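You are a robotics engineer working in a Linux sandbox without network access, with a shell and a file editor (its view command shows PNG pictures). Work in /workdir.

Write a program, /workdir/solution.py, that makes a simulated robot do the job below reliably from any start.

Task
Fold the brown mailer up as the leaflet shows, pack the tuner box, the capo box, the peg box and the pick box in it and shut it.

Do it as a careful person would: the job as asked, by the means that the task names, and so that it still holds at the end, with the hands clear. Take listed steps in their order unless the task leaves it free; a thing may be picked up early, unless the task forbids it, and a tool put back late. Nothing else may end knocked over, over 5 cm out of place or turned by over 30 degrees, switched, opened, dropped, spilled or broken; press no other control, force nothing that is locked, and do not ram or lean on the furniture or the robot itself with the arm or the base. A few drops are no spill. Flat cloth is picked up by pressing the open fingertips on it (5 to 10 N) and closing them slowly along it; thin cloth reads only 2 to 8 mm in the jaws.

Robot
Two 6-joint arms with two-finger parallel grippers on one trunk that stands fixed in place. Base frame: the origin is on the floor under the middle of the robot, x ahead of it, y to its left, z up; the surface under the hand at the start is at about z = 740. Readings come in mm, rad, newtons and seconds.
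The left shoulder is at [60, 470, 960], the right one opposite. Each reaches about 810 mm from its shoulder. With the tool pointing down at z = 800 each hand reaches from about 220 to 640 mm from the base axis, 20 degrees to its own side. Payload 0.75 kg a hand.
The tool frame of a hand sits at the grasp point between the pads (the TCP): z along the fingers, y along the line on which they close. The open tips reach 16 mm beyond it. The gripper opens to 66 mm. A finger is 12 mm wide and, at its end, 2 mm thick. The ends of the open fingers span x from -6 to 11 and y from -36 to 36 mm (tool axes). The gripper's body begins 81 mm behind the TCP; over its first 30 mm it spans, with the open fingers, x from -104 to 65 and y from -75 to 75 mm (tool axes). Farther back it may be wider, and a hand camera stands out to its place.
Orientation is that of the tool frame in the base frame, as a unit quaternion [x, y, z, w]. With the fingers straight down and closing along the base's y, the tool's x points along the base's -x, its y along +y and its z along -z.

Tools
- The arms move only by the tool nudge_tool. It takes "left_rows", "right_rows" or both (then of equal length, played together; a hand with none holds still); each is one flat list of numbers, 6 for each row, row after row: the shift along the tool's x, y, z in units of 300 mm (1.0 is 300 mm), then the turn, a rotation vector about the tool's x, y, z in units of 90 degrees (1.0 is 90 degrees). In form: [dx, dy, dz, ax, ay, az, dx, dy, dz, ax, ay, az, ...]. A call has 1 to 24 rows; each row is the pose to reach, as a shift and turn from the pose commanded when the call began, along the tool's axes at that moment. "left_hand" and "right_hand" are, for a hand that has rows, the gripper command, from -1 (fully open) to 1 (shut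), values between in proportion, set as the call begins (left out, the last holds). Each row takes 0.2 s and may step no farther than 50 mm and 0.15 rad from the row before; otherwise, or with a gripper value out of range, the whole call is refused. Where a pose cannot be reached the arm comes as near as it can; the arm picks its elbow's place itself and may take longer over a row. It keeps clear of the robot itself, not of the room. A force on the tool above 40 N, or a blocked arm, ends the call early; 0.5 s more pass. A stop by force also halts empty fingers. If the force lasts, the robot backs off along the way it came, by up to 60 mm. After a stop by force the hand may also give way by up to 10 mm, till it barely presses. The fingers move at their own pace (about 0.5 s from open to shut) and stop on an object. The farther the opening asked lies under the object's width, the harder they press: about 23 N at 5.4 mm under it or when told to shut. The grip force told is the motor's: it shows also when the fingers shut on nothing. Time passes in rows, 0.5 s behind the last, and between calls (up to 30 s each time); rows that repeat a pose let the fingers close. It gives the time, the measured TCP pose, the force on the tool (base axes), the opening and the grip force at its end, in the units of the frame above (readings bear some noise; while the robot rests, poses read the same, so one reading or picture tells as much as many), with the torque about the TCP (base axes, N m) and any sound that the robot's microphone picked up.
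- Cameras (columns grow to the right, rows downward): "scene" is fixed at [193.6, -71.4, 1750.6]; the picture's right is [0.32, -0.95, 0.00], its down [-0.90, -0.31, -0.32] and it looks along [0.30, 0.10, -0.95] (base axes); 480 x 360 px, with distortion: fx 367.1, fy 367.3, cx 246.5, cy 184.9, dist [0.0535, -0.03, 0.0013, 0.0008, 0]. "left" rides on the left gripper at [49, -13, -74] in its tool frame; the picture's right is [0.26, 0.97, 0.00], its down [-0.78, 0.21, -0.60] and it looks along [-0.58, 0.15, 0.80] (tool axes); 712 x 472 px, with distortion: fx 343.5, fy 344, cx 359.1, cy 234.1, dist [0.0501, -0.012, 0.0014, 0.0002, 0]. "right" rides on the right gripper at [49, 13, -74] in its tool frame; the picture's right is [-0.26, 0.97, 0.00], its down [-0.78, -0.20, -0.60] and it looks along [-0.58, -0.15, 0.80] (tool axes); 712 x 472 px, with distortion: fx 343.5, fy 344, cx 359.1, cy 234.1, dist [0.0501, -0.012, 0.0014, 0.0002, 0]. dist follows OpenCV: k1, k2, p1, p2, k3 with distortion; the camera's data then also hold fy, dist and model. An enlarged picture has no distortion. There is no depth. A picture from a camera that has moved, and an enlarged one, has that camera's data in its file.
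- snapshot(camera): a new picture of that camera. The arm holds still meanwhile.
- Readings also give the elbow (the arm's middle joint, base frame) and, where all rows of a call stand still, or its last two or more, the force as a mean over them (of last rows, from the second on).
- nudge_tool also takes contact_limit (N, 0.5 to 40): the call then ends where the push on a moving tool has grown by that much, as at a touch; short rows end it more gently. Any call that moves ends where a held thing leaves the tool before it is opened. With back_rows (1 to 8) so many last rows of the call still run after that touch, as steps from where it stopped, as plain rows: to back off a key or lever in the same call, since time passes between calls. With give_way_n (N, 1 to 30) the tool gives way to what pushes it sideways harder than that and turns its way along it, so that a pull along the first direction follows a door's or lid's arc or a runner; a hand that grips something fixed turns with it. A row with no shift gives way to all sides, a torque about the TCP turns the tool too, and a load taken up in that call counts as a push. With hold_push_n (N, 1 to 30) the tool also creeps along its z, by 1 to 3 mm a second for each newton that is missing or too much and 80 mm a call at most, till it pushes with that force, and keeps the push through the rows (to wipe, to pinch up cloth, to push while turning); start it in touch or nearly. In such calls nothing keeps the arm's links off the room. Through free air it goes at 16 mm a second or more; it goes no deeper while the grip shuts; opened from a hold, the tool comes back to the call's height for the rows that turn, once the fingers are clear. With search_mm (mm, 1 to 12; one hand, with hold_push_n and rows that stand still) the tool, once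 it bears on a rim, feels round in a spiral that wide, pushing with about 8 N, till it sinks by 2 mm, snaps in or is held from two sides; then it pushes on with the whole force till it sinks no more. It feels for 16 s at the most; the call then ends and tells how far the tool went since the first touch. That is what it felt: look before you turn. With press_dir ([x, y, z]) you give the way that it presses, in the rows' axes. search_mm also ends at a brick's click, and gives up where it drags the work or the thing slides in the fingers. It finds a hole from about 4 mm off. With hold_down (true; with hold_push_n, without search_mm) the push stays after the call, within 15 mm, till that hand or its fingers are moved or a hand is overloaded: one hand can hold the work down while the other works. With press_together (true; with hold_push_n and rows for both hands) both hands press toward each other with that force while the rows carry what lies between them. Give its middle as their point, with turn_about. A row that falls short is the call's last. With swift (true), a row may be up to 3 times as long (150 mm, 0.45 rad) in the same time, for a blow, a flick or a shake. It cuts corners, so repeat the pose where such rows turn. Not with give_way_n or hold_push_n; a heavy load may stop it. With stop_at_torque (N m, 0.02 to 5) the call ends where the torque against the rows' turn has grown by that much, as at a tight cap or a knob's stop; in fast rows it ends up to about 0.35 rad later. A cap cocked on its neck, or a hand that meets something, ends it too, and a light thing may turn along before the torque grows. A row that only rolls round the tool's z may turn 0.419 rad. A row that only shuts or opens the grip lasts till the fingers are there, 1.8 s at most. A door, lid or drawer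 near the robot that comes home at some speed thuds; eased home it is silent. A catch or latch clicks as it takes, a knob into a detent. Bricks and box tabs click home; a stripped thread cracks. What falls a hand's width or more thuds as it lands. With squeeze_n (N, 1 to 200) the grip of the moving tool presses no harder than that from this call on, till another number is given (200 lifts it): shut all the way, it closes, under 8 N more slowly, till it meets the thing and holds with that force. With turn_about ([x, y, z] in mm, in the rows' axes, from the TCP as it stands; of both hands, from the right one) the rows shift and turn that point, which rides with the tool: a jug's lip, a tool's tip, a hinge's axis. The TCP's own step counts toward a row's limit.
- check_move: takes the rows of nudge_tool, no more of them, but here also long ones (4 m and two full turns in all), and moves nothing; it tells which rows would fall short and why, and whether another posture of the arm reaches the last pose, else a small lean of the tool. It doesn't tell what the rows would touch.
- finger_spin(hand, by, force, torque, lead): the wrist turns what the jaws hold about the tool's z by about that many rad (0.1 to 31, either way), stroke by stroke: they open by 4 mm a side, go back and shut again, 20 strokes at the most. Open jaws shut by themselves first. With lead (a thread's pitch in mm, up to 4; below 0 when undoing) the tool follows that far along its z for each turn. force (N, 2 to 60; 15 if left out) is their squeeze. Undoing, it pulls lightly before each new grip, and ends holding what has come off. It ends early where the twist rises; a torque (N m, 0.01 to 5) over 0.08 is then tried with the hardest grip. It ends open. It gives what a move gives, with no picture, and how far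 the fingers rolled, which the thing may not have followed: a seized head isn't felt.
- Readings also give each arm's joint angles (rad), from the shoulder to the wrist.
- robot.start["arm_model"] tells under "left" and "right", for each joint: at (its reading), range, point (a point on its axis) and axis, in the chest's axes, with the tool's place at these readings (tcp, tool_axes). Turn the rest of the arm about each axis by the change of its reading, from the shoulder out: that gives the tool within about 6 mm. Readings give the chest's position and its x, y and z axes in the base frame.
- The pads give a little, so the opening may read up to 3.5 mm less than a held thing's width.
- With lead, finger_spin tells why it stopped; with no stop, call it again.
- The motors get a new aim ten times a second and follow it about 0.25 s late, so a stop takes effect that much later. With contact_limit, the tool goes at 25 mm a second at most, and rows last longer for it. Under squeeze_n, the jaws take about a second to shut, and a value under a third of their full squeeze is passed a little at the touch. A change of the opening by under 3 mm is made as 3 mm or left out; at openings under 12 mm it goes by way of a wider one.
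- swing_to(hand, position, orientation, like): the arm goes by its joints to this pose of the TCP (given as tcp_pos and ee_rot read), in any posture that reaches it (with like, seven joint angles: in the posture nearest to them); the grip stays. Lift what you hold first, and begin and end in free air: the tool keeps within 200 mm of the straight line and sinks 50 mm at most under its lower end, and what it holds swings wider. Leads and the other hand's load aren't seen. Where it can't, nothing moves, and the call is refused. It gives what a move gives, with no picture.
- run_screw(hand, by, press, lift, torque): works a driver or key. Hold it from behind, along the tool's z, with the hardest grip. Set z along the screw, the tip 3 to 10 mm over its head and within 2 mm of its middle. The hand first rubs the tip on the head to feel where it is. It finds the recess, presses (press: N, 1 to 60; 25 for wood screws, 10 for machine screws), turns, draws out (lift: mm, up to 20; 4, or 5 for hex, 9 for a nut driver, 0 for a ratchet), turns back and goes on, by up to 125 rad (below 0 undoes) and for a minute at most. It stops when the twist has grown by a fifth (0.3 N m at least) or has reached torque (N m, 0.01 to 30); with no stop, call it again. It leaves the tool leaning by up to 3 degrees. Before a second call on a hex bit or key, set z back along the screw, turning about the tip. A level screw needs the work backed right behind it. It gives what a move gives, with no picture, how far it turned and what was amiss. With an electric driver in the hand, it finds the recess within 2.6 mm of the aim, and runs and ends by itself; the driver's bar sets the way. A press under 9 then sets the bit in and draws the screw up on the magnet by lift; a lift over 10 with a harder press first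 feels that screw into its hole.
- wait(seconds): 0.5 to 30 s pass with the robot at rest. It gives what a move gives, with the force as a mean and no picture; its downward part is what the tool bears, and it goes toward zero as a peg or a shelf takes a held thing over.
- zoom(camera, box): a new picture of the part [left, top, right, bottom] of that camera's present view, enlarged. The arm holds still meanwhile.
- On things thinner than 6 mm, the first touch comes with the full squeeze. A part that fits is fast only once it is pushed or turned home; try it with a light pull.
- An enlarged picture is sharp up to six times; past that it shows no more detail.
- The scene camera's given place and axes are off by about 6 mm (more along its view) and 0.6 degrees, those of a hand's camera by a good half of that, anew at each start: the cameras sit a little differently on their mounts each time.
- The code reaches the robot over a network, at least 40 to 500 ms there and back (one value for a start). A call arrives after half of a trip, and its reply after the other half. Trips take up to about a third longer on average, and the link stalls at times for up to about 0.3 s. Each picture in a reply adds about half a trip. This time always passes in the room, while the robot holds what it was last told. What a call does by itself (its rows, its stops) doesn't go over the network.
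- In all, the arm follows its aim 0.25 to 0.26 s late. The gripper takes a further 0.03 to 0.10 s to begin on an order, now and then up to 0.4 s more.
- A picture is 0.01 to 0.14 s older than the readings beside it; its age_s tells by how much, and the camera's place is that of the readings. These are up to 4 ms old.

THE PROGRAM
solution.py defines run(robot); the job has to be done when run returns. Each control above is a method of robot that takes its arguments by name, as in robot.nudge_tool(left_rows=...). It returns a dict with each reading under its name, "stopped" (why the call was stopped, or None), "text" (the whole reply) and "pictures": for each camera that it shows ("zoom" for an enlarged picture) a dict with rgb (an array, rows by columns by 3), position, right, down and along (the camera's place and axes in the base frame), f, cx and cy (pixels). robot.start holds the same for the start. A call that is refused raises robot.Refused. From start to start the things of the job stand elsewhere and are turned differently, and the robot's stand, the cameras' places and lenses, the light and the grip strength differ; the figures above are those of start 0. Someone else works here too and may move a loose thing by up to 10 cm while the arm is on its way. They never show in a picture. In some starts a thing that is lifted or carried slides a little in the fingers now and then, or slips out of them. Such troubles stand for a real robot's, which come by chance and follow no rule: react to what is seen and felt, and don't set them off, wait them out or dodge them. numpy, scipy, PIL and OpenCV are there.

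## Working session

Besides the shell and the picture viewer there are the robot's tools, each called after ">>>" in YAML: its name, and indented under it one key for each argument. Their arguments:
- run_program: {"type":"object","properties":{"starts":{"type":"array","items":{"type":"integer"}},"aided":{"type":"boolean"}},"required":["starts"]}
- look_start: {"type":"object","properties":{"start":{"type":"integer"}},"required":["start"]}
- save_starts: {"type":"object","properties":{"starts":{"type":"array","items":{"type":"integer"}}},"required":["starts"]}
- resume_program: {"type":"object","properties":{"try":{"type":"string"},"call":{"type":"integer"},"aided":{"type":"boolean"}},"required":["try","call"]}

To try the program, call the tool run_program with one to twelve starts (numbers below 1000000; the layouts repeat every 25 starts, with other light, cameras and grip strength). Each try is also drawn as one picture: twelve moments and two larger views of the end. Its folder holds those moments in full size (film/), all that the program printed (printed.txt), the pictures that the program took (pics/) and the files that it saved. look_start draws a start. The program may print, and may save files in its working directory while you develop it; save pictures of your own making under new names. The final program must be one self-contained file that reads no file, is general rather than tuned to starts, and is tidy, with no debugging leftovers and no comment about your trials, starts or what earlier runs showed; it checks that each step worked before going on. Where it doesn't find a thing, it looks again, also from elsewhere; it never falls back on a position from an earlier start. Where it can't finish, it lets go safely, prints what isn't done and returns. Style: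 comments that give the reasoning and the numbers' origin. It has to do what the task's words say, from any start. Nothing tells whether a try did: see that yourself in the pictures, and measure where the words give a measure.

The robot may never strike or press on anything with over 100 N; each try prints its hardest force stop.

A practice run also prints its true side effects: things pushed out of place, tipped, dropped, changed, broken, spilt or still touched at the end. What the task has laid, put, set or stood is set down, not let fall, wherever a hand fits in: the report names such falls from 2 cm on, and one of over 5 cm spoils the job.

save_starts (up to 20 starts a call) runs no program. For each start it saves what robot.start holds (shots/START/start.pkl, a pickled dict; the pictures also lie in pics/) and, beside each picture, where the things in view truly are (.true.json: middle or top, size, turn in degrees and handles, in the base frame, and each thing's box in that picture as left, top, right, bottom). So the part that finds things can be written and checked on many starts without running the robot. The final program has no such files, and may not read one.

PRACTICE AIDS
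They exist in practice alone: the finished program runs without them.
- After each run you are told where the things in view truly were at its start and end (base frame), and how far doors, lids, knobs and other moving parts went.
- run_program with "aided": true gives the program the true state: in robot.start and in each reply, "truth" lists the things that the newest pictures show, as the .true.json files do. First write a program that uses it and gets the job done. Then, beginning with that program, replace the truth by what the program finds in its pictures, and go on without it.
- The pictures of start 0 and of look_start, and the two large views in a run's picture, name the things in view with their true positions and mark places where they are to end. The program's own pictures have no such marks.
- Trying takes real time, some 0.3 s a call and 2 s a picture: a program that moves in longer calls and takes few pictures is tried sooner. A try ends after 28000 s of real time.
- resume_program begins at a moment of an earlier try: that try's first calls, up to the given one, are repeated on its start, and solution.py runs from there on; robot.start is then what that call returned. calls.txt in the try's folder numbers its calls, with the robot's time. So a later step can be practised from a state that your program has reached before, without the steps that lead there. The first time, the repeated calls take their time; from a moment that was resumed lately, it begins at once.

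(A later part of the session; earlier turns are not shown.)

```bash
cd /workdir/w; cat src/f_fold.py; cat src/i_lid.py
```

```text
from e_look import *
# --------------------------------------------------------------------------
# Folding. Poses are given in the mailer's axes as for the left hand.
# --------------------------------------------------------------------------
U, V = np.array([1.0, 0, 0]), np.array([0, 1.0, 0])
OPEN, SHUT = 66.0, 0.0
TIP = np.array([2.5, 0, 16])           # the shut fingertips, in the tool's axes
SLIDING = 0.5                          # friction of card on the table
LEVEL, PRESS = -2.5, -13 * UP          # the jaws' tilt with one tip on the card, one on the table
FOR_FRONT = dict(x=350.0, y=45.0, yaw=-10.0)
FOR_BACK = dict(x=360.0, y=20.0, yaw=2.0)


def finger(width, which=1):
    """The inner edge of one fingertip, in the tool's axes."""
    return TIP + [0, which * width / 2, 0]


def leaning(out, back=0.0, jaws=V):
    """Fingers down, the wrist leaning `out` degrees to the hand's side and `back` toward the robot."""
    return frame([sin(back) / cos(back), -sin(out) / cos(out), -1], jaws)


class Folder(Eyes):

    def at(self, side, uvz, R, tip=TIP, push=NO_PUSH):
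        return self.mailer.tcp(side, uvz, R, tip, np.asarray(push, float))

    def slide(self, goal):
        """Drag the mailer with a fingertip each side; they grip it better than the table does."""
        R, press = leaning(30), 4.0
        self.swing({s: [self.at(s, (0, 122, 70), R)] for s in HAND}, jaws={s: SHUT for s in HAND})
        self.move({s: [self.at(s, (0, 122, z), R, push=-f * UP) for z, f in ((10, 0), (CARD, 0), (CARD, press))] for s in HAND})
        start, ways = self.mailer, {s: [] for s in HAND}
        for t in np.linspace(0, 1, 6):
            self.mailer = start.but(**{k: start[k] + t * (goal[k] - start[k]) for k in POSE})
            for s in HAND:
                ways[s].append(self.at(s, (0, 122, CARD), R, push=-press * UP))
        for s, way in ways.items():
            steps = np.diff([pose.p for pose in way], axis=0)
            ways[s] = [Pose(p, R, push + SLIDING * press * step / (np.linalg.norm(step) + 0.1))
                       for (p, R, push), step in zip(way, [steps[0], *steps])]
        self.move(ways, step=8)
        R = leaning(30)
        self.move({s: [self.at(s, (0, 122, z), R) for z in (CARD, 10, 70)] for s in HAND})

    def track(self, **spread):
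        sight = self.mailer_view()
        self.mailer = refine([sight], self.mailer, dict(dict(x=5, y=5, yaw=3), **spread), (12, 8, 5, 3, 3))
        return sight

    def shift(self, by):
        """The mailer has been dragged this far along its own axes."""
        x, y, _ = self.mailer.point(by)
        self.mailer = self.mailer.but(x=x, y=y)

    def note(self, side, tag='', tip=TIP):
        pass

    def hold(self, side, u, v, out=45, force=7):
        """Pin the mailer down with shut fingertips."""
        R = leaning(out)
        self.swing({side: [self.at(side, (u, v, 50), R)]}, jaws={side: SHUT})
        self.move({side: [self.at(side, (u, v, z), R, push=-f * UP) for z, f in ((10, 0), (CARD + 1, 0), (CARD + 1, force))]})

    def lift_off(self, side, by=50):
        p, R, _ = self.arm[side].aim()
        self.move({side: [(p, R), (p + 12 * UP, R), (p + by * UP, R)]})

    def tip_at(self, side, tip=TIP):
        """Where a tool point is, in the mailer's axes as for the left hand."""
        p, R = self.arm[side].pose()
        return self.mailer.local(p + R @ (tip * [1, side, 1])) * [1, side, 1]

    def pinch_pose(self, side, pinned, out, tilt, width, push=NO_PUSH, roll=1, back=0):
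        """The inner fingertip at `pinned`, the outer one farther out and `tilt` degrees up."""
        jaws = out * cos(tilt) + UP * sin(tilt)
        R = frame((out * sin(tilt) - UP * cos(tilt)) * cos(back) + U * sin(back), roll * jaws)
        return self.at(side, pinned + jaws * (width + 2) / 2, R, push=push)

    def take_edge(self, side, crease, out, r, roll, back, most):
        """One fingertip pressed down just behind a flat panel's crease, the other against its cut edge.

        Returns where the first one is. `most` is the tilt that the hand has to be able to reach from there."""
        pinned, wide, snug = np.array([*crease, CARD]) - 5 * out, r + 9, r + 3

        def pose(by, tilt, width, push=NO_PUSH):
            return self.pinch_pose(side, pinned + by, out, tilt, width, push, roll, back)

        way = [pose(z * UP, -4, wide, -f * UP) for z, f in ((80, 0), (10, 0), (1.5, 0), (1.5, 2.5))]
        self.swing({side: way + [pose(0, most, wide - 20)]}, jaws={side: wide})
        self.move({side: way[1:]})
        self.note(side, 'down')
        # Under a firm press the tips can't slide, so the edge is sought first, 4 mm beyond where it should be.
        self.move({side: [pose(1.5 * UP - 4 * out, -4, snug, -2.5 * UP - 2 * out)] * 2}, step=3, jaws={side: snug}, squeeze_n=8.5)
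        self.note(side, 'at edge')
        pinned += out * ((self.tip_at(side) - pinned) @ out - self.arm[side].width / 2 - 1)
        self.move({side: [pose(0, LEVEL, snug, PRESS - 2 * out)]})
        self.note(side, 'pressed')
        return pinned

    def raise_panel(self, side, crease, out, r, angle=0, roll=1, stages=5):
        """Work a panel up until it stands between the shut jaws of one hand."""
        arm, level, press = self.arm[side], LEVEL, PRESS

        def tilt(first, last, width, push, **options):
            steps = np.linspace(first, last, 2 + int(abs(last - first) / 8))[1:]
            self.move({side: [self.pinch_pose(side, pinned, out, t, width, push, roll) for t in steps]}, **options)

        pinned = self.take_edge(side, crease, out, r, roll, 0, 54)
        for _ in range(stages):
            self.grip({side: r - 12 if angle < 8 else SHUT}, squeeze_n=8.5 if angle < 28 else 14)
            self.grip({side: r - 12 if angle < 8 else SHUT})
            self.note(side, 'pinched')
            width = arm.width
            if width < 35:
                break
            if width > r - 6:
                pinned = pinned + out * ((self.tip_at(side) - pinned) @ out - width / 2 - 1)
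            tilt(level, 54, width, press - 3 * out, turn=0.05)
            self.note(side, 'up')
            if arm.width < (r - 14 if angle < 8 else 1):
                return False
            width = arm.width
            tilt(54, 25, width, 0.8 * press, turn=0.05)
            tilt(25, level, min(width + 8, OPEN), 0.8 * press, jaws={side: min(width + 8, OPEN)})
            self.move({side: [self.arm[side].aim()._replace(push=press)]})
            self.note(side, 'level')
            angle += 18
        else:
            return True
        self.move({side: [self.pinch_pose(side, pinned, out, level, CARD, press, roll)]}, squeeze_n=200, step=3)
        self.note(side, 'shut')
        return True

    def fork_pose(self, side, crease, out, angle, r=10, push=NO_PUSH, roll=-1, mailer=None):
        """The jaws astride a panel that stands at this angle, their tips r from its crease."""
        radial = out * cos(angle) + UP * sin(angle)
        R = frame(-radial, roll * (out * sin(angle) - UP * cos(angle)))
        return (mailer or self.mailer).tcp(side, np.array([*crease, HINGE_Z]) + r * radial, R, TIP, np.array(push, float))

    def lid_grip(self, mailer, push=NO_PUSH, short=0, pitch=0, tip=TIP, at=(WALL_U + 88, 72)):
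        """The right hand astride the side edge of the lid, near its crease."""
        R = frame(-(V * cos(26) + U * sin(26)) * cos(pitch) - UP * sin(pitch), UP)
        return mailer.riding(RIGHT, 'lid', at, R, tip + [0, 0, short], mailer.axes() @ push)

    def fold_front(self):
        if not self.raise_panel(LEFT, (-WALL_U, 60), -U, 56.5, roll=-1):
            raise Trouble('front')
        at = self.tip_at(LEFT)
        self.move({LEFT: [self.fork_pose(LEFT, at[:2], -U, a, at[2] + 1.5, -8 * UP) for a in (95, 105, 115, 125, 132, 138)]})
        self.note(LEFT, 'fork')
        self.move({LEFT: [self.fork_pose(LEFT, at[:2], -U, a, at[2] + 1.5, -3 * UP) for a in (125, 110, 95, 82)]}, turn=0.1)
        self.mailer['front'] = 70
        self.note(LEFT, 'forked')
        self.track(x=10, y=10, yaw=5, front=10)
        self.overfold_front()

    def overfold_front(self):
        """One fingertip pins the floor while the other presses the wall down toward it."""
        def pose(tilt, width, press, z=0):
            return self.pinch_pose(LEFT, np.array([-5, 60, CARD + z]), -U, tilt, width, -press * UP, -1)

        self.move({LEFT: [moved(self.arm[LEFT].aim(), 8 * UP)]}, jaws={LEFT: OPEN})
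        self.move({LEFT: [pose(0, OPEN, 0, 7), pose(0, OPEN, 0), pose(0, OPEN, 10), pose(18, OPEN, 10), pose(36, OPEN, 10)]}, step=8)
        self.note(LEFT, 'tilted', finger(68, 1))
        for width in (52, 39, 29):
            self.move({LEFT: [pose(36, width, 10)]}, step=3, jaws={LEFT: width}, squeeze_n=200)
            self.note(LEFT, 'closed', finger(width + 2, 1))
        tilt = 36
        for _ in range(3):
            u, _, z = self.tip_at(LEFT, finger(self.arm[LEFT].width + 2, -1))
            short = 145 - np.degrees(np.arctan2(z - CARD, -WALL_U - u))
            print('short', short)
            if short < 2:
                break
            width, tilt = width - 3.5, tilt - np.clip(short - 5, -3, 3)
            self.move({LEFT: [pose(tilt, width, 11)]}, step=3, jaws={LEFT: width})
            self.note(LEFT, 'more', finger(width + 2, 1))
        self.robot.wait(seconds=8)
        self.note(LEFT, 'held', finger(width + 2, 1))
        self.move({LEFT: [pose(36, 46, 8)]}, step=4, jaws={LEFT: 46})
        self.move({LEFT: [pose(30, OPEN, 8), pose(15, OPEN, 8), pose(0, OPEN, 6), pose(0, OPEN, 0), pose(0, OPEN, 0, 6)]}, jaws={LEFT: OPEN})
        self.mailer['front'] = 87
        self.note(LEFT, 'released', finger(68, 1))
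        self.track(x=10, y=10, yaw=5, front=6)
        self.move({LEFT: [self.fork_pose(LEFT, (-WALL_U, 60), -U, 88, 5)]})
        self.grip({LEFT: SHUT})
        self.note(LEFT, 'gripped')

    def fold_back(self):
        self.shift((self.tip_at(LEFT)[0] + WALL_U) * U)
        at, start = self.tip_at(LEFT), self.mailer

        def fork(angle, lift=0, push=NO_PUSH, r=0):
            p, R, push = self.fork_pose(LEFT, at[:2], -U, angle, at[2] - HINGE_Z + r, push)
            return Pose(p + lift * UP, R, push)

        def scoop(v):
            return self.lid_grip(start, pitch=36, tip=finger(50, -1) - [0, 5, 0], at=(WALL_U + 88 + (v - 72) * 0.3, v))

        def carry(pitch, push=NO_PUSH, **state):
            self.mailer = start.but(**state)
            return self.lid_grip(self.mailer, push, pitch=pitch, tip=finger(50, -1) + [0, 1.5, 0], at=(WALL_U + 88, 68))

        self.move({LEFT: [fork(90), fork(92, 60, UP)]}, step=6)
        self.note(LEFT, 'lifted')
        p, R, _ = scoop(145)
        self.swing({RIGHT: [(p + 70 * UP, R)] + [self.lid_grip(start.but(back=a)) for a in (30, 60, 90, 120)]}, jaws={RIGHT: 50})
        self.move({RIGHT: [scoop(145), scoop(100)]}, step=6)
        self.note(RIGHT, 'under', finger(50, -1))
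        self.move({LEFT: [fork(86)], RIGHT: [carry(10, tipped=19)]}, step=5, turn=0.05)
        self.note(RIGHT, 'carried', finger(50, -1))
        self.grip({LEFT: 34})
        self.move({LEFT: [fork(88, r=80)]})
        R = leaning(8, 27, -V)
        self.swing({LEFT: [start.tcp(LEFT, (15, -10, z), R, TIP) for z in (110, 0)]}, jaws={LEFT: SHUT})
        self.move({LEFT: [start.tcp(LEFT, (15, -10, 30), R, TIP)]})
        self.note(LEFT, 'over')
        for tipped, back, force in ((12, 15, 5), (6, 30, 7), (0, 48, 9)):
            way = {RIGHT: [carry(6, 2 * UP, tipped=tipped, back=back)],
                   LEFT: [start.tcp(LEFT, (15, -10, CARD + 72 * sin(tipped)), R, TIP, -force * UP)]}
            self.move(way, step=4)
            self.note(LEFT, 'break'); self.note(RIGHT, 'break', finger(50, -1))
        self.mailer = start.but(back=56)
        self.move({RIGHT: [self.lid_grip(self.mailer)]}, step=8, jaws={RIGHT: SHUT}, squeeze_n=200)
        self.note(RIGHT, 'gripped')
        if not 1 < self.arm[RIGHT].width < 6:
            raise Trouble('lid missed')
        for a, f in ((66, 1), (76, 2), (86, 4), (96, 6)):
            self.mailer = start.but(back=a)
            self.move({RIGHT: [self.lid_grip(self.mailer, np.array([-2.5, 1, -f]))],
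                       LEFT: [start.tcp(LEFT, (15, -10, CARD), R, TIP, np.array([1, -1, -9]))]}, step=6, turn=0.05)
            self.note(RIGHT, 'up')
        drag = np.array([-2, 0, -6])
        self.move({RIGHT: [self.lid_grip(self.mailer, drag)],
                   LEFT: [start.tcp(LEFT, at, R, TIP) for at in ((15, -10, CARD), (11, -10, 15), (-20, 20, 120))]})
        self.park(LEFT)
        self.note(RIGHT, 'alone')
        for back in (106, 116, 126, 136, 146):
            t = min(1, (back - 96) / 30)
            self.mailer = start.but(back=back, **{k: start[k] + t * (FOR_BACK[k] - start[k]) for k in ('y', 'yaw')})
            self.move({RIGHT: [self.lid_grip(self.mailer, drag, pitch=(106 - back) / 5)]}, step=6, turn=0.05)
            self.note(RIGHT, 'drag')
        self.overview(); self.note(RIGHT, 'drag')
        self.robot.wait(seconds=8)
        self.move({RIGHT: [self.lid_grip(self.mailer.but(back=a), drag * (a - 85) / 50) for a in (130, 115, 100, 87)]})
        self.note(RIGHT, 'back')
        self.mailer['back'] = 86
        self.grip({RIGHT: 30})
        self.move({RIGHT: [self.lid_grip(self.mailer, short=75)]})
        self.note(RIGHT, 'off')
from h_boxes import *
# --------------------------------------------------------------------------
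# The lid. Nothing latches it: it is held by its flap and wings pressing on
# the walls. So they are creased no farther than needed, and stay springy.
# --------------------------------------------------------------------------


class Closer(Packer):

    def shift_tray(self, goal):
        """Slide the erected mailer by its side walls."""
        R, start = leaning(4, 9, -V), self.mailer
        v = OUTER_V - 4

        def poses(*steps):
            return {s: [mailer.tcp(s, (ALONG, v, z), R, TIP) for mailer, z in steps] for s in HAND}

        self.mailer = start.but(**goal)
        self.swing(poses((start, 125), (start, 38), (self.mailer, 38)), jaws=dict.fromkeys(HAND, 40))
        self.move(poses((start, 38)), step=14)
        self.grip(dict.fromkeys(HAND, SHUT), squeeze_n=200)
        self.note(LEFT, 'walls'); self.note(RIGHT, 'walls')
        self.move(poses((self.mailer, 38)), step=6)
        self.grip(dict.fromkeys(HAND, 30))
        self.move(poses((self.mailer, 110)), step=16)

    def crease_flap(self):
        """Take the flap between the jaws and turn it about its crease, which puts no force on the lid."""
        R = frame(-U * cos(52) - V * sin(52), -UP)

        def pose(flap, short=0, push=NO_PUSH):
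            return self.mailer.but(flap=flap).riding(LEFT, 'flap', (FLAP_U + 12, 50), R, TIP + [0, 0, short], push)

        turn = [pose(a, 0, -4 * UP) for a in np.linspace(0, 100, 9)]
        self.swing({LEFT: [pose(0, 85), *turn]}, jaws={LEFT: 36})
        self.move({LEFT: [pose(0)]}, step=14)
        self.grip({LEFT: SHUT}, squeeze_n=200)
        self.note(LEFT, 'gripped')
        if not 1 < self.arm[LEFT].width < 6:
            raise Trouble('the fingers missed the flap')
        self.mailer['flap'] = 100
        self.move({LEFT: turn}, step=8)
        self.note(LEFT, 'turned')
        self.mailer['flap'] = 48
        self.move({LEFT: [pose(a) for a in (82, 65, 48)]}, turn=0.1)
        self.grip({LEFT: 22})
        self.move({LEFT: [pose(48, 70)]}, step=16)

    def on_wing(self, side, wing, lid, down=0, short=0, toe=8):
        """The jaws astride a wing from above, toed in to keep the two hands apart."""
        toe *= wing / 92
        R = frame(-(U * cos(30) + V * sin(30)) * cos(toe) + UP * sin(toe), -UP)
        state = self.mailer.but(wingL=wing, wingR=wing, lid=lid)
        return state.riding(side, 'wing', (LID_U + 73, WING_V + 34), R, TIP + [0, 0, short], -down * UP)

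    def tuck_wings(self):
        """Grip both wings, fold them, and lower the lid by them till they are between the side walls."""
        def both(*steps):
            return {side: [self.on_wing(side, *step) for step in steps] for side in HAND}

        rest, lid = min(self.mailer['wingL'], self.mailer['wingR']), self.mailer['lid']
        fold = [(wing, lid, 2) for wing in np.linspace(rest, 93, 7)]
        lower = [(93, a, down) for a, down in zip(np.linspace(lid, 52, 5), (3.5, 2.5, 1.7, 1.3, 1.3))]
        self.swing(both((rest, lid, 0, 85), *fold, *lower), jaws=dict.fromkeys(HAND, 30))
        self.move(both((rest, lid)), step=14)
        self.grip(dict.fromkeys(HAND, SHUT), squeeze_n=200)
        self.note(LEFT, 'gripped'); self.note(RIGHT, 'gripped')
        if not all(1 < arm.width < 6 for arm in self.arm.values()):
            raise Trouble('the fingers missed a wing')
        for steps in (fold, lower):
            self.mailer.update(wingL=92, wingR=92, lid=steps[-1][1])
            self.move(both(*steps), step=6, turn=0.06)
            self.note(LEFT, 'wings'); self.note(RIGHT, 'wings')
        self.robot.wait(seconds=15)
        # Let go at once, the lid would snap back so far that the wings jump out.
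        self.mailer.update(wingL=88, wingR=88, lid=40)
        self.move(both((88, 40, 0, 0, 5)), step=4)
        self.note(LEFT, 'eased'); self.note(RIGHT, 'eased')
        self.grip(dict.fromkeys(HAND, 11))
        self.note(LEFT, 'opened')
        self.move({side: [way[0], moved(way[0], self.mailer.axes() @ [0, 70 * side, 20])]
                   for side, way in both((88, 40, 0, 48, 5)).items()}, step=12)
        self.note(LEFT, 'off')

    def on_panel(self, panel, flat, **folds):
        """A point on the outside of a panel, and the way to push there, in the mailer's axes."""
        folds = dict(self.mailer, x=0, y=0, yaw=0, **folds)
        at = spot(panel, np.array([*flat, -CARD / 2]), **folds)
        return at, spot(panel, np.array([*flat, 1 - CARD / 2]), **folds) - at

    def tuck_flap(self):
        """The right fingertips, planted behind the mailer, keep it from sliding. Of the left
        ones, one folds the flap in and the other presses the lid down behind it."""
        width, v = 38, -50

        def straddle(lid, flap, tilt, fold=0, bear=0, up=0, push=NO_PUSH):
            at, inward = self.on_panel('flap', (FLAP_U + 34, v), lid=lid, flap=flap)
            jaws = U * cos(tilt) + UP * sin(tilt)
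            R = frame((U * sin(tilt) - UP * cos(tilt)) * cos(24) - V * sin(24), -jaws)
            push = push + fold * inward + bear * self.on_panel('lid', (FLAP_U, v), lid=lid)[1]
            return self.at(LEFT, at + up * UP, R, finger(width + 2) - [6.5, 0, 0], push)

        def pressing(lid, bear, up=0):
            at, inward = self.on_panel('lid', (LID_U + 76, v), lid=lid)
            R = frame((U * sin(8) - UP * cos(8)) * cos(24) - V * sin(24), -U * cos(8) - UP * sin(8))
            return self.at(LEFT, at + up * UP, R, finger(width + 2, -1) - [6.5, 0, 0], bear * inward)

        R = leaning(42, -24, V)
        plant = [self.at(RIGHT, (WALL_U + 10 + back, 68, z), R, push=-f * UP) for back, z, f in ((25, 70, 0), (3, 14, 0), (0, 3, 0), (0, 3, 11))]
        lid, flap = self.mailer['lid'], self.mailer['flap']
        fold = [straddle(lid, flap, 28), straddle(44, 62, 28, 3), straddle(46, 80, 28, 5), straddle(48, 98, 20, 6.3, 0.5), straddle(48, 114, 12, 6.5, 2)]
        entry = [straddle(a, 114, 60 - a, 6.5, 5) for a in (55, 62, 68)]
        self.swing({RIGHT: plant, LEFT: [straddle(lid, flap, 28, up=60), *fold, *entry]}, jaws={RIGHT: SHUT, LEFT: width})
        self.move({RIGHT: plant[1:], LEFT: [straddle(lid, flap, 28, up=12)]})
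        self.note(RIGHT, 'planted')
        for steps, state in ((fold[:3], (46, 80)), (fold[3:], (48, 114)), (entry[:2], (62, 114)), (entry[2:], (68, 114))):
            self.mailer.update(lid=state[0], flap=state[1])
            self.move({LEFT: steps}, step=5)
            self.note(LEFT, 'flap', finger(width + 2) - [6.5, 0, 0])
        self.mailer_view()
        self.mailer.update(lid=72, flap=100)
        self.move({LEFT: [pressing(72, 5)]}, step=4)
        self.note(LEFT, 'in', finger(width + 2, -1) - [6.5, 0, 0])
        self.mailer.update(lid=90, flap=90)
        self.move({LEFT: [pressing(a, 7) for a in (78, 84, 90)]}, step=4)
        self.note(LEFT, 'down', finger(width + 2, -1) - [6.5, 0, 0])
        self.robot.wait(seconds=8)
        self.move({LEFT: [pressing(90, 0, up) for up in (0, 10, 60)], RIGHT: [moved(plant[-1], 0), plant[1], plant[0]]}, step=8)
        self.note(LEFT, 'off')
```

```bash
cd /workdir/w; cat dv.py col.py t1.py; cat ../solution.py
```

```text
"""development harness"""
import sys,os,pickle,time
sys.path.insert(0,'/workdir/w/src')
import glob,importlib
_last=sorted(os.path.basename(f)[:-3] for f in glob.glob('/workdir/w/src/?_*.py'))[-1]
globals().update({k:v for k,v in vars(importlib.import_module(_last)).items() if not k.startswith('__')})
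np.set_printoptions(precision=1,suppress=True,linewidth=200)
SH={'front wall':'front','back wall':'back','lid':'lid','tuck flap':'flap','lid flap':'flap'}
for s,t in (('left','L'),('right','R')):
    SH.update({s+' outer wall':'outer'+t,s+' wall top':'top'+t,s+' inner wall':'inner'+t,s+' front ear':'frontear'+t,s+' back ear':'backear'+t,s+' lid wing':'wing'+t})
def angles(T): return {SH.get(t['name'][13:],t['name'][13:]):t['now'] for t in T or [] if 'now' in t}
def true_pose(T):
    m=[t for t in T or [] if t['name']=='brown mailer']
    if not m: return None
    m=m[0]; yaw=(m['yaw']+180)%180-90
    return dict(x=m['centre'][0],y=m['centre'][1],yaw=yaw,z=m['centre'][2],tilt=m['tilt'])
ONLY=[]
def short(k): return k.replace('backear','bE').replace('frontear','fE').replace('inner','in').replace('outer','out')
def tell(T):
    p=true_pose(T)
    return ' '.join(f'{short(k)}={v:.0f}' for k,v in sorted(angles(T).items()) if abs(v)>0.9 and (not set(ONLY)-{'cmd'} or k in ONLY))+(f" @{p['x']:.0f},{p['y']:.0f},{p['yaw']:.0f}"+(f" z{p['z']:.0f} tilt{p['tilt']}" if p['tilt'] or p['z']>742 else '') if p else '')
class Spy:
    """wraps the robot: counts calls, keeps the last truth"""
    def __init__(s,r,n=0): s.r=r; s.start=r.start; s.Refused=r.Refused; s.n=n; s.truth=r.start.get('truth'); s.t=r.start.get('t',0); s.known={}; s.log=[]
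    def __getattr__(s,k):
        if k.startswith('__'): raise AttributeError(k)
        f=getattr(s.r,k)
        def call(**kw):
            r=f(**kw); s.n+=1; s.t=r.get('t',s.t)
            if r.get('truth'): s.truth=r['truth']; s.known.update(angles(s.truth))
            if r.get('stopped'): print('  !! call',s.n,'STOP',r['stopped'])
            odd=[l for l in r["text"].split("\n") if not l.startswith(("stops so far","stopped in",'t:','left_','right_','chest','scene','zoom','left:','right:','left joints','right joints'))]
            if odd and k not in('snapshot','zoom'): print('  !! call',s.n,' | '.join(odd)[:200])
            return r
        return call
def show(g,side,m,tag='',tip=(2.5,0,16.)):
    a=g.arm[side]; p,R=a.pose(); P,S,_=a.aim(); tip=np.array(tip)*[1,side,1]; A=m.axes()
    print(f"{g.robot.n:3d} {tag} {a.name[0]} tip",m.local(p+R@tip),'lag',A.T@(P+S@tip-p-R@tip),'F',np.round(A.T@a.force),'w',a.width,'sq',getattr(a,'squeeze',0),tell(g.robot.truth))
def full(g,tag=''): g.overview(); print(f'{g.robot.n:3d} {tag} TRUE',tell(g.robot.truth))
def mark(g,name,**extra):
    """remember the program state so that a later try can resume here"""
    r=g.robot; g.robot=None
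    pickle.dump((g,r.n,r.known,extra),open(f'mark_{name}.pkl','wb')); g.robot=r; print(f'== mark {name} call {r.n}')
def resumed(robot,run,name):
    g,n,known,extra=pickle.load(open(f'/workdir/runs/{run}/mark_{name}.pkl','rb')); g.robot=Spy(robot,n); g.robot.known=known
    for a in g.arm.values(): a.__dict__.setdefault('push',NO_PUSH)
    return g,extra
def drawn(sight,m,scale=1,wire=False):
    im=cv2.resize(sight.camera['rgb'],None,fx=scale,fy=scale,interpolation=cv2.INTER_CUBIC)[:,:,::-1].copy()
    b=Border(m,sight.camera); px,f,v=b.match(sight,3); good=f&(np.linalg.norm(px-b.pixels,axis=1)<1.5)
    for p,g_,v_ in zip(b.pixels,good,v):
        if abs(p).max()<5000: cv2.circle(im,tuple(int(x) for x in ((p+.5)*scale-.5)*8),8,(0,255,0) if g_ else (0,0,255) if v_ else (255,128,0),-1,cv2.LINE_AA,3)
    return im
def sheet(ims,cols,name='/workdir/w/a.png'):
    H=max(i.shape[0] for i in ims);W=max(i.shape[1] for i in ims); o=[]
    for i in ims: z=np.zeros((H,W,3),np.uint8); z[:i.shape[0],:i.shape[1]]=i; o.append(z)
    while len(o)%cols: o.append(np.zeros((H,W,3),np.uint8))
    cv2.imwrite(name,np.vstack([np.hstack(o[r:r+cols]) for r in range(0,len(o),cols)]))
def arr(c): return dict(c,**{k:np.array(c[k],float) for k in('position','right','down','along')})
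def st(m): return ' '.join(f'{k}={v:.1f}' if k in POSE else f'{k}={v:.0f}' for k,v in m.items() if k in POSE or abs(v)>1)
def seen(g,tag='',**spread):
    s=g.track(**spread); print(f'{g.robot.n:3d} {tag} SEEN',st(g.mailer),'agree %d %.2f'%agreement([s],g.mailer),'| TRUE',tell(g.robot.truth)); return s
def keep(g,name,s=None,m=None):
    s=s or g.mailer_view(); pickle.dump((s.camera,m or g.mailer,g.robot.truth),open(f'pic_{name}.pkl','wb')); return s
def verbose(): Folder.note=lambda g,side,tag='',tip=TIP: show(g,side,g.mailer,tag,tip)
verbose()

SHOTS=[]
def tipshot(g,side,tip=TIP,half=60,cam=None,tag=''):
    a=g.arm[side]; p,R=a.pose(); c=g.arm[cam or side]
    camera=c.camera(g.robot.r.start['pictures'].get(c.name) or g.hand_view(c.side).camera)
    x,y=project(camera,p+R@(tip*[1,side,1]))
    im=g.robot.zoom(camera=c.name,box=[int(x-half),int(y-half*.66),int(x+half),int(y+half*.66)])['pictures']['zoom']['rgb']
    im=cv2.resize((255*(im/255.)**.7).astype(np.uint8)[:,:,::-1],(480,318),interpolation=cv2.INTER_AREA)
    cv2.putText(im,f'{g.robot.n} {tag}',(3,14),0,0.5,(0,0,255),1); SHOTS.append(im); sheet(SHOTS,3)

def watch(g,side,eye,target,roll=0):
    """put a hand's camera at eye (mailer axes), looking at target"""
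    a=g.arm[side]; E=g.mailer.point(eye); T=g.mailer.point(target); al=unit(T-E); r=unit(np.cross(al,UP)); view=np.column_stack([r,np.cross(al,r),al])@rot_z(roll)
    R=view@a.mount[1].T; return Pose(E-R@a.mount[0],R)
def peek(g,side,at,half=60,tag=''):
    c=g.arm[side]; S=g.robot.r.start['pictures']
    if c.name not in S: S[c.name]=g.hand_view(side).camera
    x,y=project(c.camera(S[c.name]),g.mailer.point(at))
    im=g.robot.zoom(camera=c.name,box=[int(x-half),int(y-half*.66),int(x+half),int(y+half*.66)])['pictures']['zoom']['rgb']
    im=cv2.resize((255*(im/255.)**.7).astype(np.uint8)[:,:,::-1],(480,318),interpolation=cv2.INTER_AREA)
    cv2.putText(im,f'{g.robot.n} {tag}',(3,14),0,0.5,(0,0,255),1); SHOTS.append(im); sheet(SHOTS,3)
TOP=[c for c in list(globals().values()) if isinstance(c,type) and issubclass(c,Folder)][-1]
_resumed=resumed
def resumed(robot,run,name):
    g,e=_resumed(robot,run,name); g.__class__=TOP; g.__dict__.setdefault('heard',[]); return g,e

LOG=[]
def logging():
    send=Arms.send; take=Arms.take
    def t(self,reply): self._reply=reply; return take(self,reply)
    def f(self,paths,**o):
        r=send(self,paths,**o); R=self.__dict__.pop('_reply')
        if not r[1]:
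            for s in paths:
                a=self.arm[s]; LOG.append((s,a.command,a.q,a.wanted,a.push,a.force,1000*np.array(R[a.name+'_ft_torque'])))
            pickle.dump(LOG,open('log.pkl','wb'))
        return r
    Arms.send=f; Arms.take=t
_mark=mark
def mark(g,name,**e): g.__dict__.pop('_reply',None); _mark(g,name,**e)
def rejoin(robot,run,name,n,**state):
    """program state of a mark, arms as they now are"""
    g,_=resumed(robot,run,name); g.robot.n=n; g.mailer.update(state)
    for a in g.arm.values(): a.read(robot.start); a.wanted=a.q; a.push=NO_PUSH; a.command=a.q+lead(a.side,a.q)
    for a in g.arm.values(): g.synchronise(a)
    return g
def boxes(g):
    g.overview(); p=true_pose(g.robot.truth); m=Mailer(p) if p else g.mailer
    print('   boxes',' | '.join(f"{t['name'][:3]} {np.array(t['centre'])} uvz{m.local(np.array(t['centre']))} yaw{(t['yaw']+180)%180-90:.0f} tilt{t['tilt']}" for t in g.robot.truth or [] if t['name'].endswith(' box')),tell(g.robot.truth))
"""dev only: clearances between hands, card, table and deck"""
from dv import *
from scipy.spatial import ConvexHull
import itertools
def box(x,y,z): return np.array(list(itertools.product(x,y,z)),float)
def hand_parts(w,side=1):
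    P={}
    for s,n in ((1,'f+'),(-1,'f-')):
        pts=[]
        for back,yi,yo,x0,x1 in ((0,0,2.5,-4,9),(55,4.8,28,-22,27),(72,6.3,32,-28,32),(90,8,34,-28,32)):
            pts+=[(x,s*(w/2+y),16-back) for x in (x0,x1) for y in (yi,yo)]
        P[n]=np.array(pts)
    P['bar']=box((-24,24),(-77,77),(-106,-76))
    P['cam']=box((20,66),(-13*side-16,-13*side+16),(-100,-66))
    P['dummy']=np.vstack([box((-104,-55),(-24,24),(-150,-95)),box((-25,),(-24,24),(-160,-120))])
    P['motor']=box((-32,32),(-38,38),(-225,-106))
    return P
def dense(v,step=5):
    h=ConvexHull(v); out=[]
    for a,b,c in v[h.simplices]:
        n=int(max(np.linalg.norm(a-b),np.linalg.norm(a-c),np.linalg.norm(b-c))/step)+1
        i,j=np.mgrid[:n+1,:n+1].reshape(2,-1); k=i+j<=n
        out.append(a+np.outer(i[k]/n,b-a)+np.outer(j[k]/n,c-a))
    return np.unique(np.round(np.vstack(out),1),axis=0)
_c={}
def parts(w,side):
    key=(round(w),side)
    if key not in _c: _c[key]={n:(v,np.unique(np.round(ConvexHull(v).equations,5),axis=0),dense(v,7)) for n,v in hand_parts(key[0],side).items()}
    return _c[key]
def panel_points():
    out={}
    for n,(_,_,_,o) in PANELS.items():
        o=np.array(o,np.float32); lo,hi=o.min(0),o.max(0)
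        G=[p for p in np.mgrid[lo[0]:hi[0]:4.,lo[1]:hi[1]:4.].reshape(2,-1).T if cv2.pointPolygonTest(o,tuple(map(float,p)),False)>0]
        for a,b in zip(o,np.roll(o,-1,0)): G+=list(np.linspace(a,b,int(np.linalg.norm(a-b)/2)+2))
        G=np.array(G); out[n]=np.c_[G,np.zeros(len(G))]
    return out
PP=panel_points()
def sdf(eq,pts): return (pts@eq[:,:3].T+eq[:,3]).max(1)
def clear(m,poses,widths,g=None,limit=12,tipfree=0):
    """list of (gap, hand part, thing) under limit"""
    out=[]; pl=m.placed() if m is not None else {}
    for side,pose in poses.items():
        p,R=pose[:2]; t=TAG[side]
        for n,(v,eq,d) in parts(widths[side],side).items():
            W=d@R.T+p; far=d[:,2]<16-tipfree
            for pn,(Rp,tp) in pl.items():
                loc=(PP[pn]@Rp.T+tp-p)@R
                if tipfree and n[0]=='f': loc=loc[loc[:,2]<16-tipfree]
                if len(loc): out.append((sdf(eq,loc).min()-1.5,t+n,pn))
            out.append((W[far,2].min()-TABLE,t+n,'table'))
            out.append((np.maximum(W[:,0]-176,W[:,2]-834).min(),t+n,'deck'))
            if side==LEFT and RIGHT in poses:
                p2,R2=poses[RIGHT][:2]
                for n2,(v2,eq2,d2) in parts(widths[RIGHT],RIGHT).items(): out.append((sdf(eq2,(W-p2)@R2).min(),t+n,'R'+n2))
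        if g is not None:
            q=g.arm[side].joints_for(pose)
            if q is None: out.append((-99,t,'REACH'))
            elif abs(q[4])<0.3: out.append((0,t,'wrist-singular'))
            elif q[2]<0.45: out.append((0,t,'stretched'))
    return sorted(o for o in out if o[0]<limit)
def fmt(c,n=7): return ' '.join(f'{a}/{b}:{d:.0f}' for d,a,b in c[:n])
def faces(m,poses,widths):
    F=[]
    for pn,(R,t) in m.placed().items():
        o=np.array(PANELS[pn][3]); F.append((np.c_[o,np.zeros(len(o))]@R.T+t,(90,140,190)))
    for side,pose in poses.items():
        p,R=pose[:2]
        for n,(v,eq,d) in parts(widths[side],side).items():
            W=v@R.T+p
            for s in ConvexHull(v).simplices: F.append((W[s],(200,120,90) if side==LEFT else (110,190,110)))
    F.append((np.array([[176,-300,834],[176,300,834],[120,300,834],[120,-300,834.]]),(120,120,120)))
    return F
def render(m,poses,widths,az=-60,el=30,scale=.9,size=(420,340),tag=''):
    d=-np.array([cos(el)*cos(az),cos(el)*sin(az),sin(el)]); r=unit(np.cross(d,UP)); dn=np.cross(d,r); c=m.point([20,0,70])
    W,H=size; im=np.full((H,W,3),235,np.uint8); zb=np.full((H,W),1e9); yy,xx=np.mgrid[:H,:W]
    for P,col in faces(m,poses,widths):
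        q=np.c_[(P-c)@r*scale+W/2,(P-c)@dn*scale+H/2,(P-c)@d]
        n=np.sum(np.cross(q,np.roll(q,-1,0)),0)
        if abs(n[2])<1e-3: continue
        k=np.zeros((H,W),np.uint8); cv2.fillPoly(k,[np.round(q[:,:2]*8).astype(np.int32)],1,8,3)
        e=np.zeros((H,W),np.uint8)
        if len(P)>3: cv2.polylines(e,[np.round(q[:,:2]*8).astype(np.int32)],True,1,1,8,3)
        z=np.clip(q[0,2]-(n[0]*(xx-q[0,0])+n[1]*(yy-q[0,1]))/n[2],q[:,2].min(),q[:,2].max()); k=((k|e)>0)&(z<zb)
        N=unit(np.sum(np.cross(P,np.roll(P,-1,0)),0)); sh=.55+.45*abs(N@unit([.3,.5,.8]))
        im[k]=np.array(col)*sh; im[k&(e>0)]=30; zb[k]=z[k]
    cv2.putText(im,tag,(3,14),0,.5,(0,0,255),1); return im
def wire(im,camera,pose,w,side,scale=1):
    p,R=pose[:2]
    for n,(v,eq,d) in parts(w,side).items():
        px=(project(camera,v@R.T+p)*scale).astype(np.int32); cv2.polylines(im,[cv2.convexHull(px)],True,(0,255,0),1)
    return im

class DryRobot:
    n=0; truth=None; known={}
def dry(g,limit=8,ignore=(),tipfree=14):
    """make g move without a robot, printing clearances"""
    g.robot=DryRobot(); g.ignore=set(ignore); g.frames=[]
    def play(self,paths,jaws=None,**o):
        for s,w in (jaws or {}).items(): self.arm[s].width=w or getattr(self,'shut_width',0)
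        n=max(map(len,paths.values())); worst={}; q4=9
        for k in sorted(set(range(0,n,2))|{n-1}):
            for s,p in paths.items(): self.arm[s].q=self.arm[s].wanted=p[min(k,len(p)-1)][0]; self.arm[s].push=p[-1][1]
            for d,a,b in clear(self.mailer,{s:self.arm[s].pose() for s in HAND},{s:self.arm[s].width for s in HAND},None,limit,tipfree):
                if b not in self.ignore and d<worst.get((a,b),(99,))[0]: worst[a,b]=(d,k)
        jump=max(np.abs(np.diff([q for q,_ in p],axis=0)).max() if len(p)>1 else 0 for p in paths.values())
        q4=min(abs(q[4]) for p in paths.values() for q,_ in p); q2=min(q[2] for p in paths.values() for q,_ in p)
        w=sorted((d,k,a,b) for (a,b),(d,k) in worst.items())
        import inspect; f=[f for f in inspect.stack() if f.function not in('play','move','swing','grip','tilt','park','tj')][0]
        print(f'{f.function}:{f.lineno} n={n}',' '.join(f'{a}/{b}:{d:.0f}@{k}' for d,k,a,b in w[:6]),('JUMP%.2f'%jump if jump>.25 else ''),('q4=%.2f'%q4 if q4<.3 else ''),('q2=%.2f'%q2 if q2<.55 else ''))
    Arms.play=play
    for a in g.arm.values(): a.in_step=True
    Folder.note=lambda g,side,tag='',tip=TIP: g.frames.append((tag,Mailer(g.mailer),{s:g.arm[s].pose() for s in HAND},{s:g.arm[s].width for s in HAND}))
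    return g
def load(run,name):
    g=pickle.load(open(f'/workdir/runs/{run}/mark_{name}.pkl','rb'))[0]
    g.__class__=TOP; Folder.track=lambda g,**k:None; Folder.overview=lambda g:None; DryRobot.wait=lambda s,**k:None
    return g
def film(g,cols=3,pick=None,**k): sheet([render(m,p,w,tag=t,**k) for t,m,p,w in g.frames if not pick or t in pick],cols)
from col import *
g=dry(load('062_start12','flap'),ignore=('floor',),tipfree=12,limit=14); g.heard=[]; g.shut_width=2; Folder.mailer_view=lambda g:0
g.mailer.update(lid=0,flap=47,back=90)
try:
    g.ignore={'wingL','wingR'};g.tuck_wings(); g.park(); g.frames=[]; g.ignore=set(); g.shut_width=0;g.tuck_flap(); g.park()
finally: film(g,4,size=(330,270),scale=.9,az=-80,el=15)
import sys
sys.path.insert(0,'/workdir/w')
from col import *
def run(robot):
    g,_=resumed(robot,'062_start12','flap')
    ONLY[:]='back lid flap wingL wingR front'.split()
    g.mailer.update(lid=0,flap=47,back=90)
    g.tuck_wings(); g.park(); s=seen(g,x=8,lid=10,flap=5); mark(g,'tucked')
    if agreement([s],g.mailer,['flap','lid'])[1]>0.3 and g.mailer['lid']>30:
        g.tuck_flap(); g.park(); seen(g,lid=10); mark(g,'shut')
```

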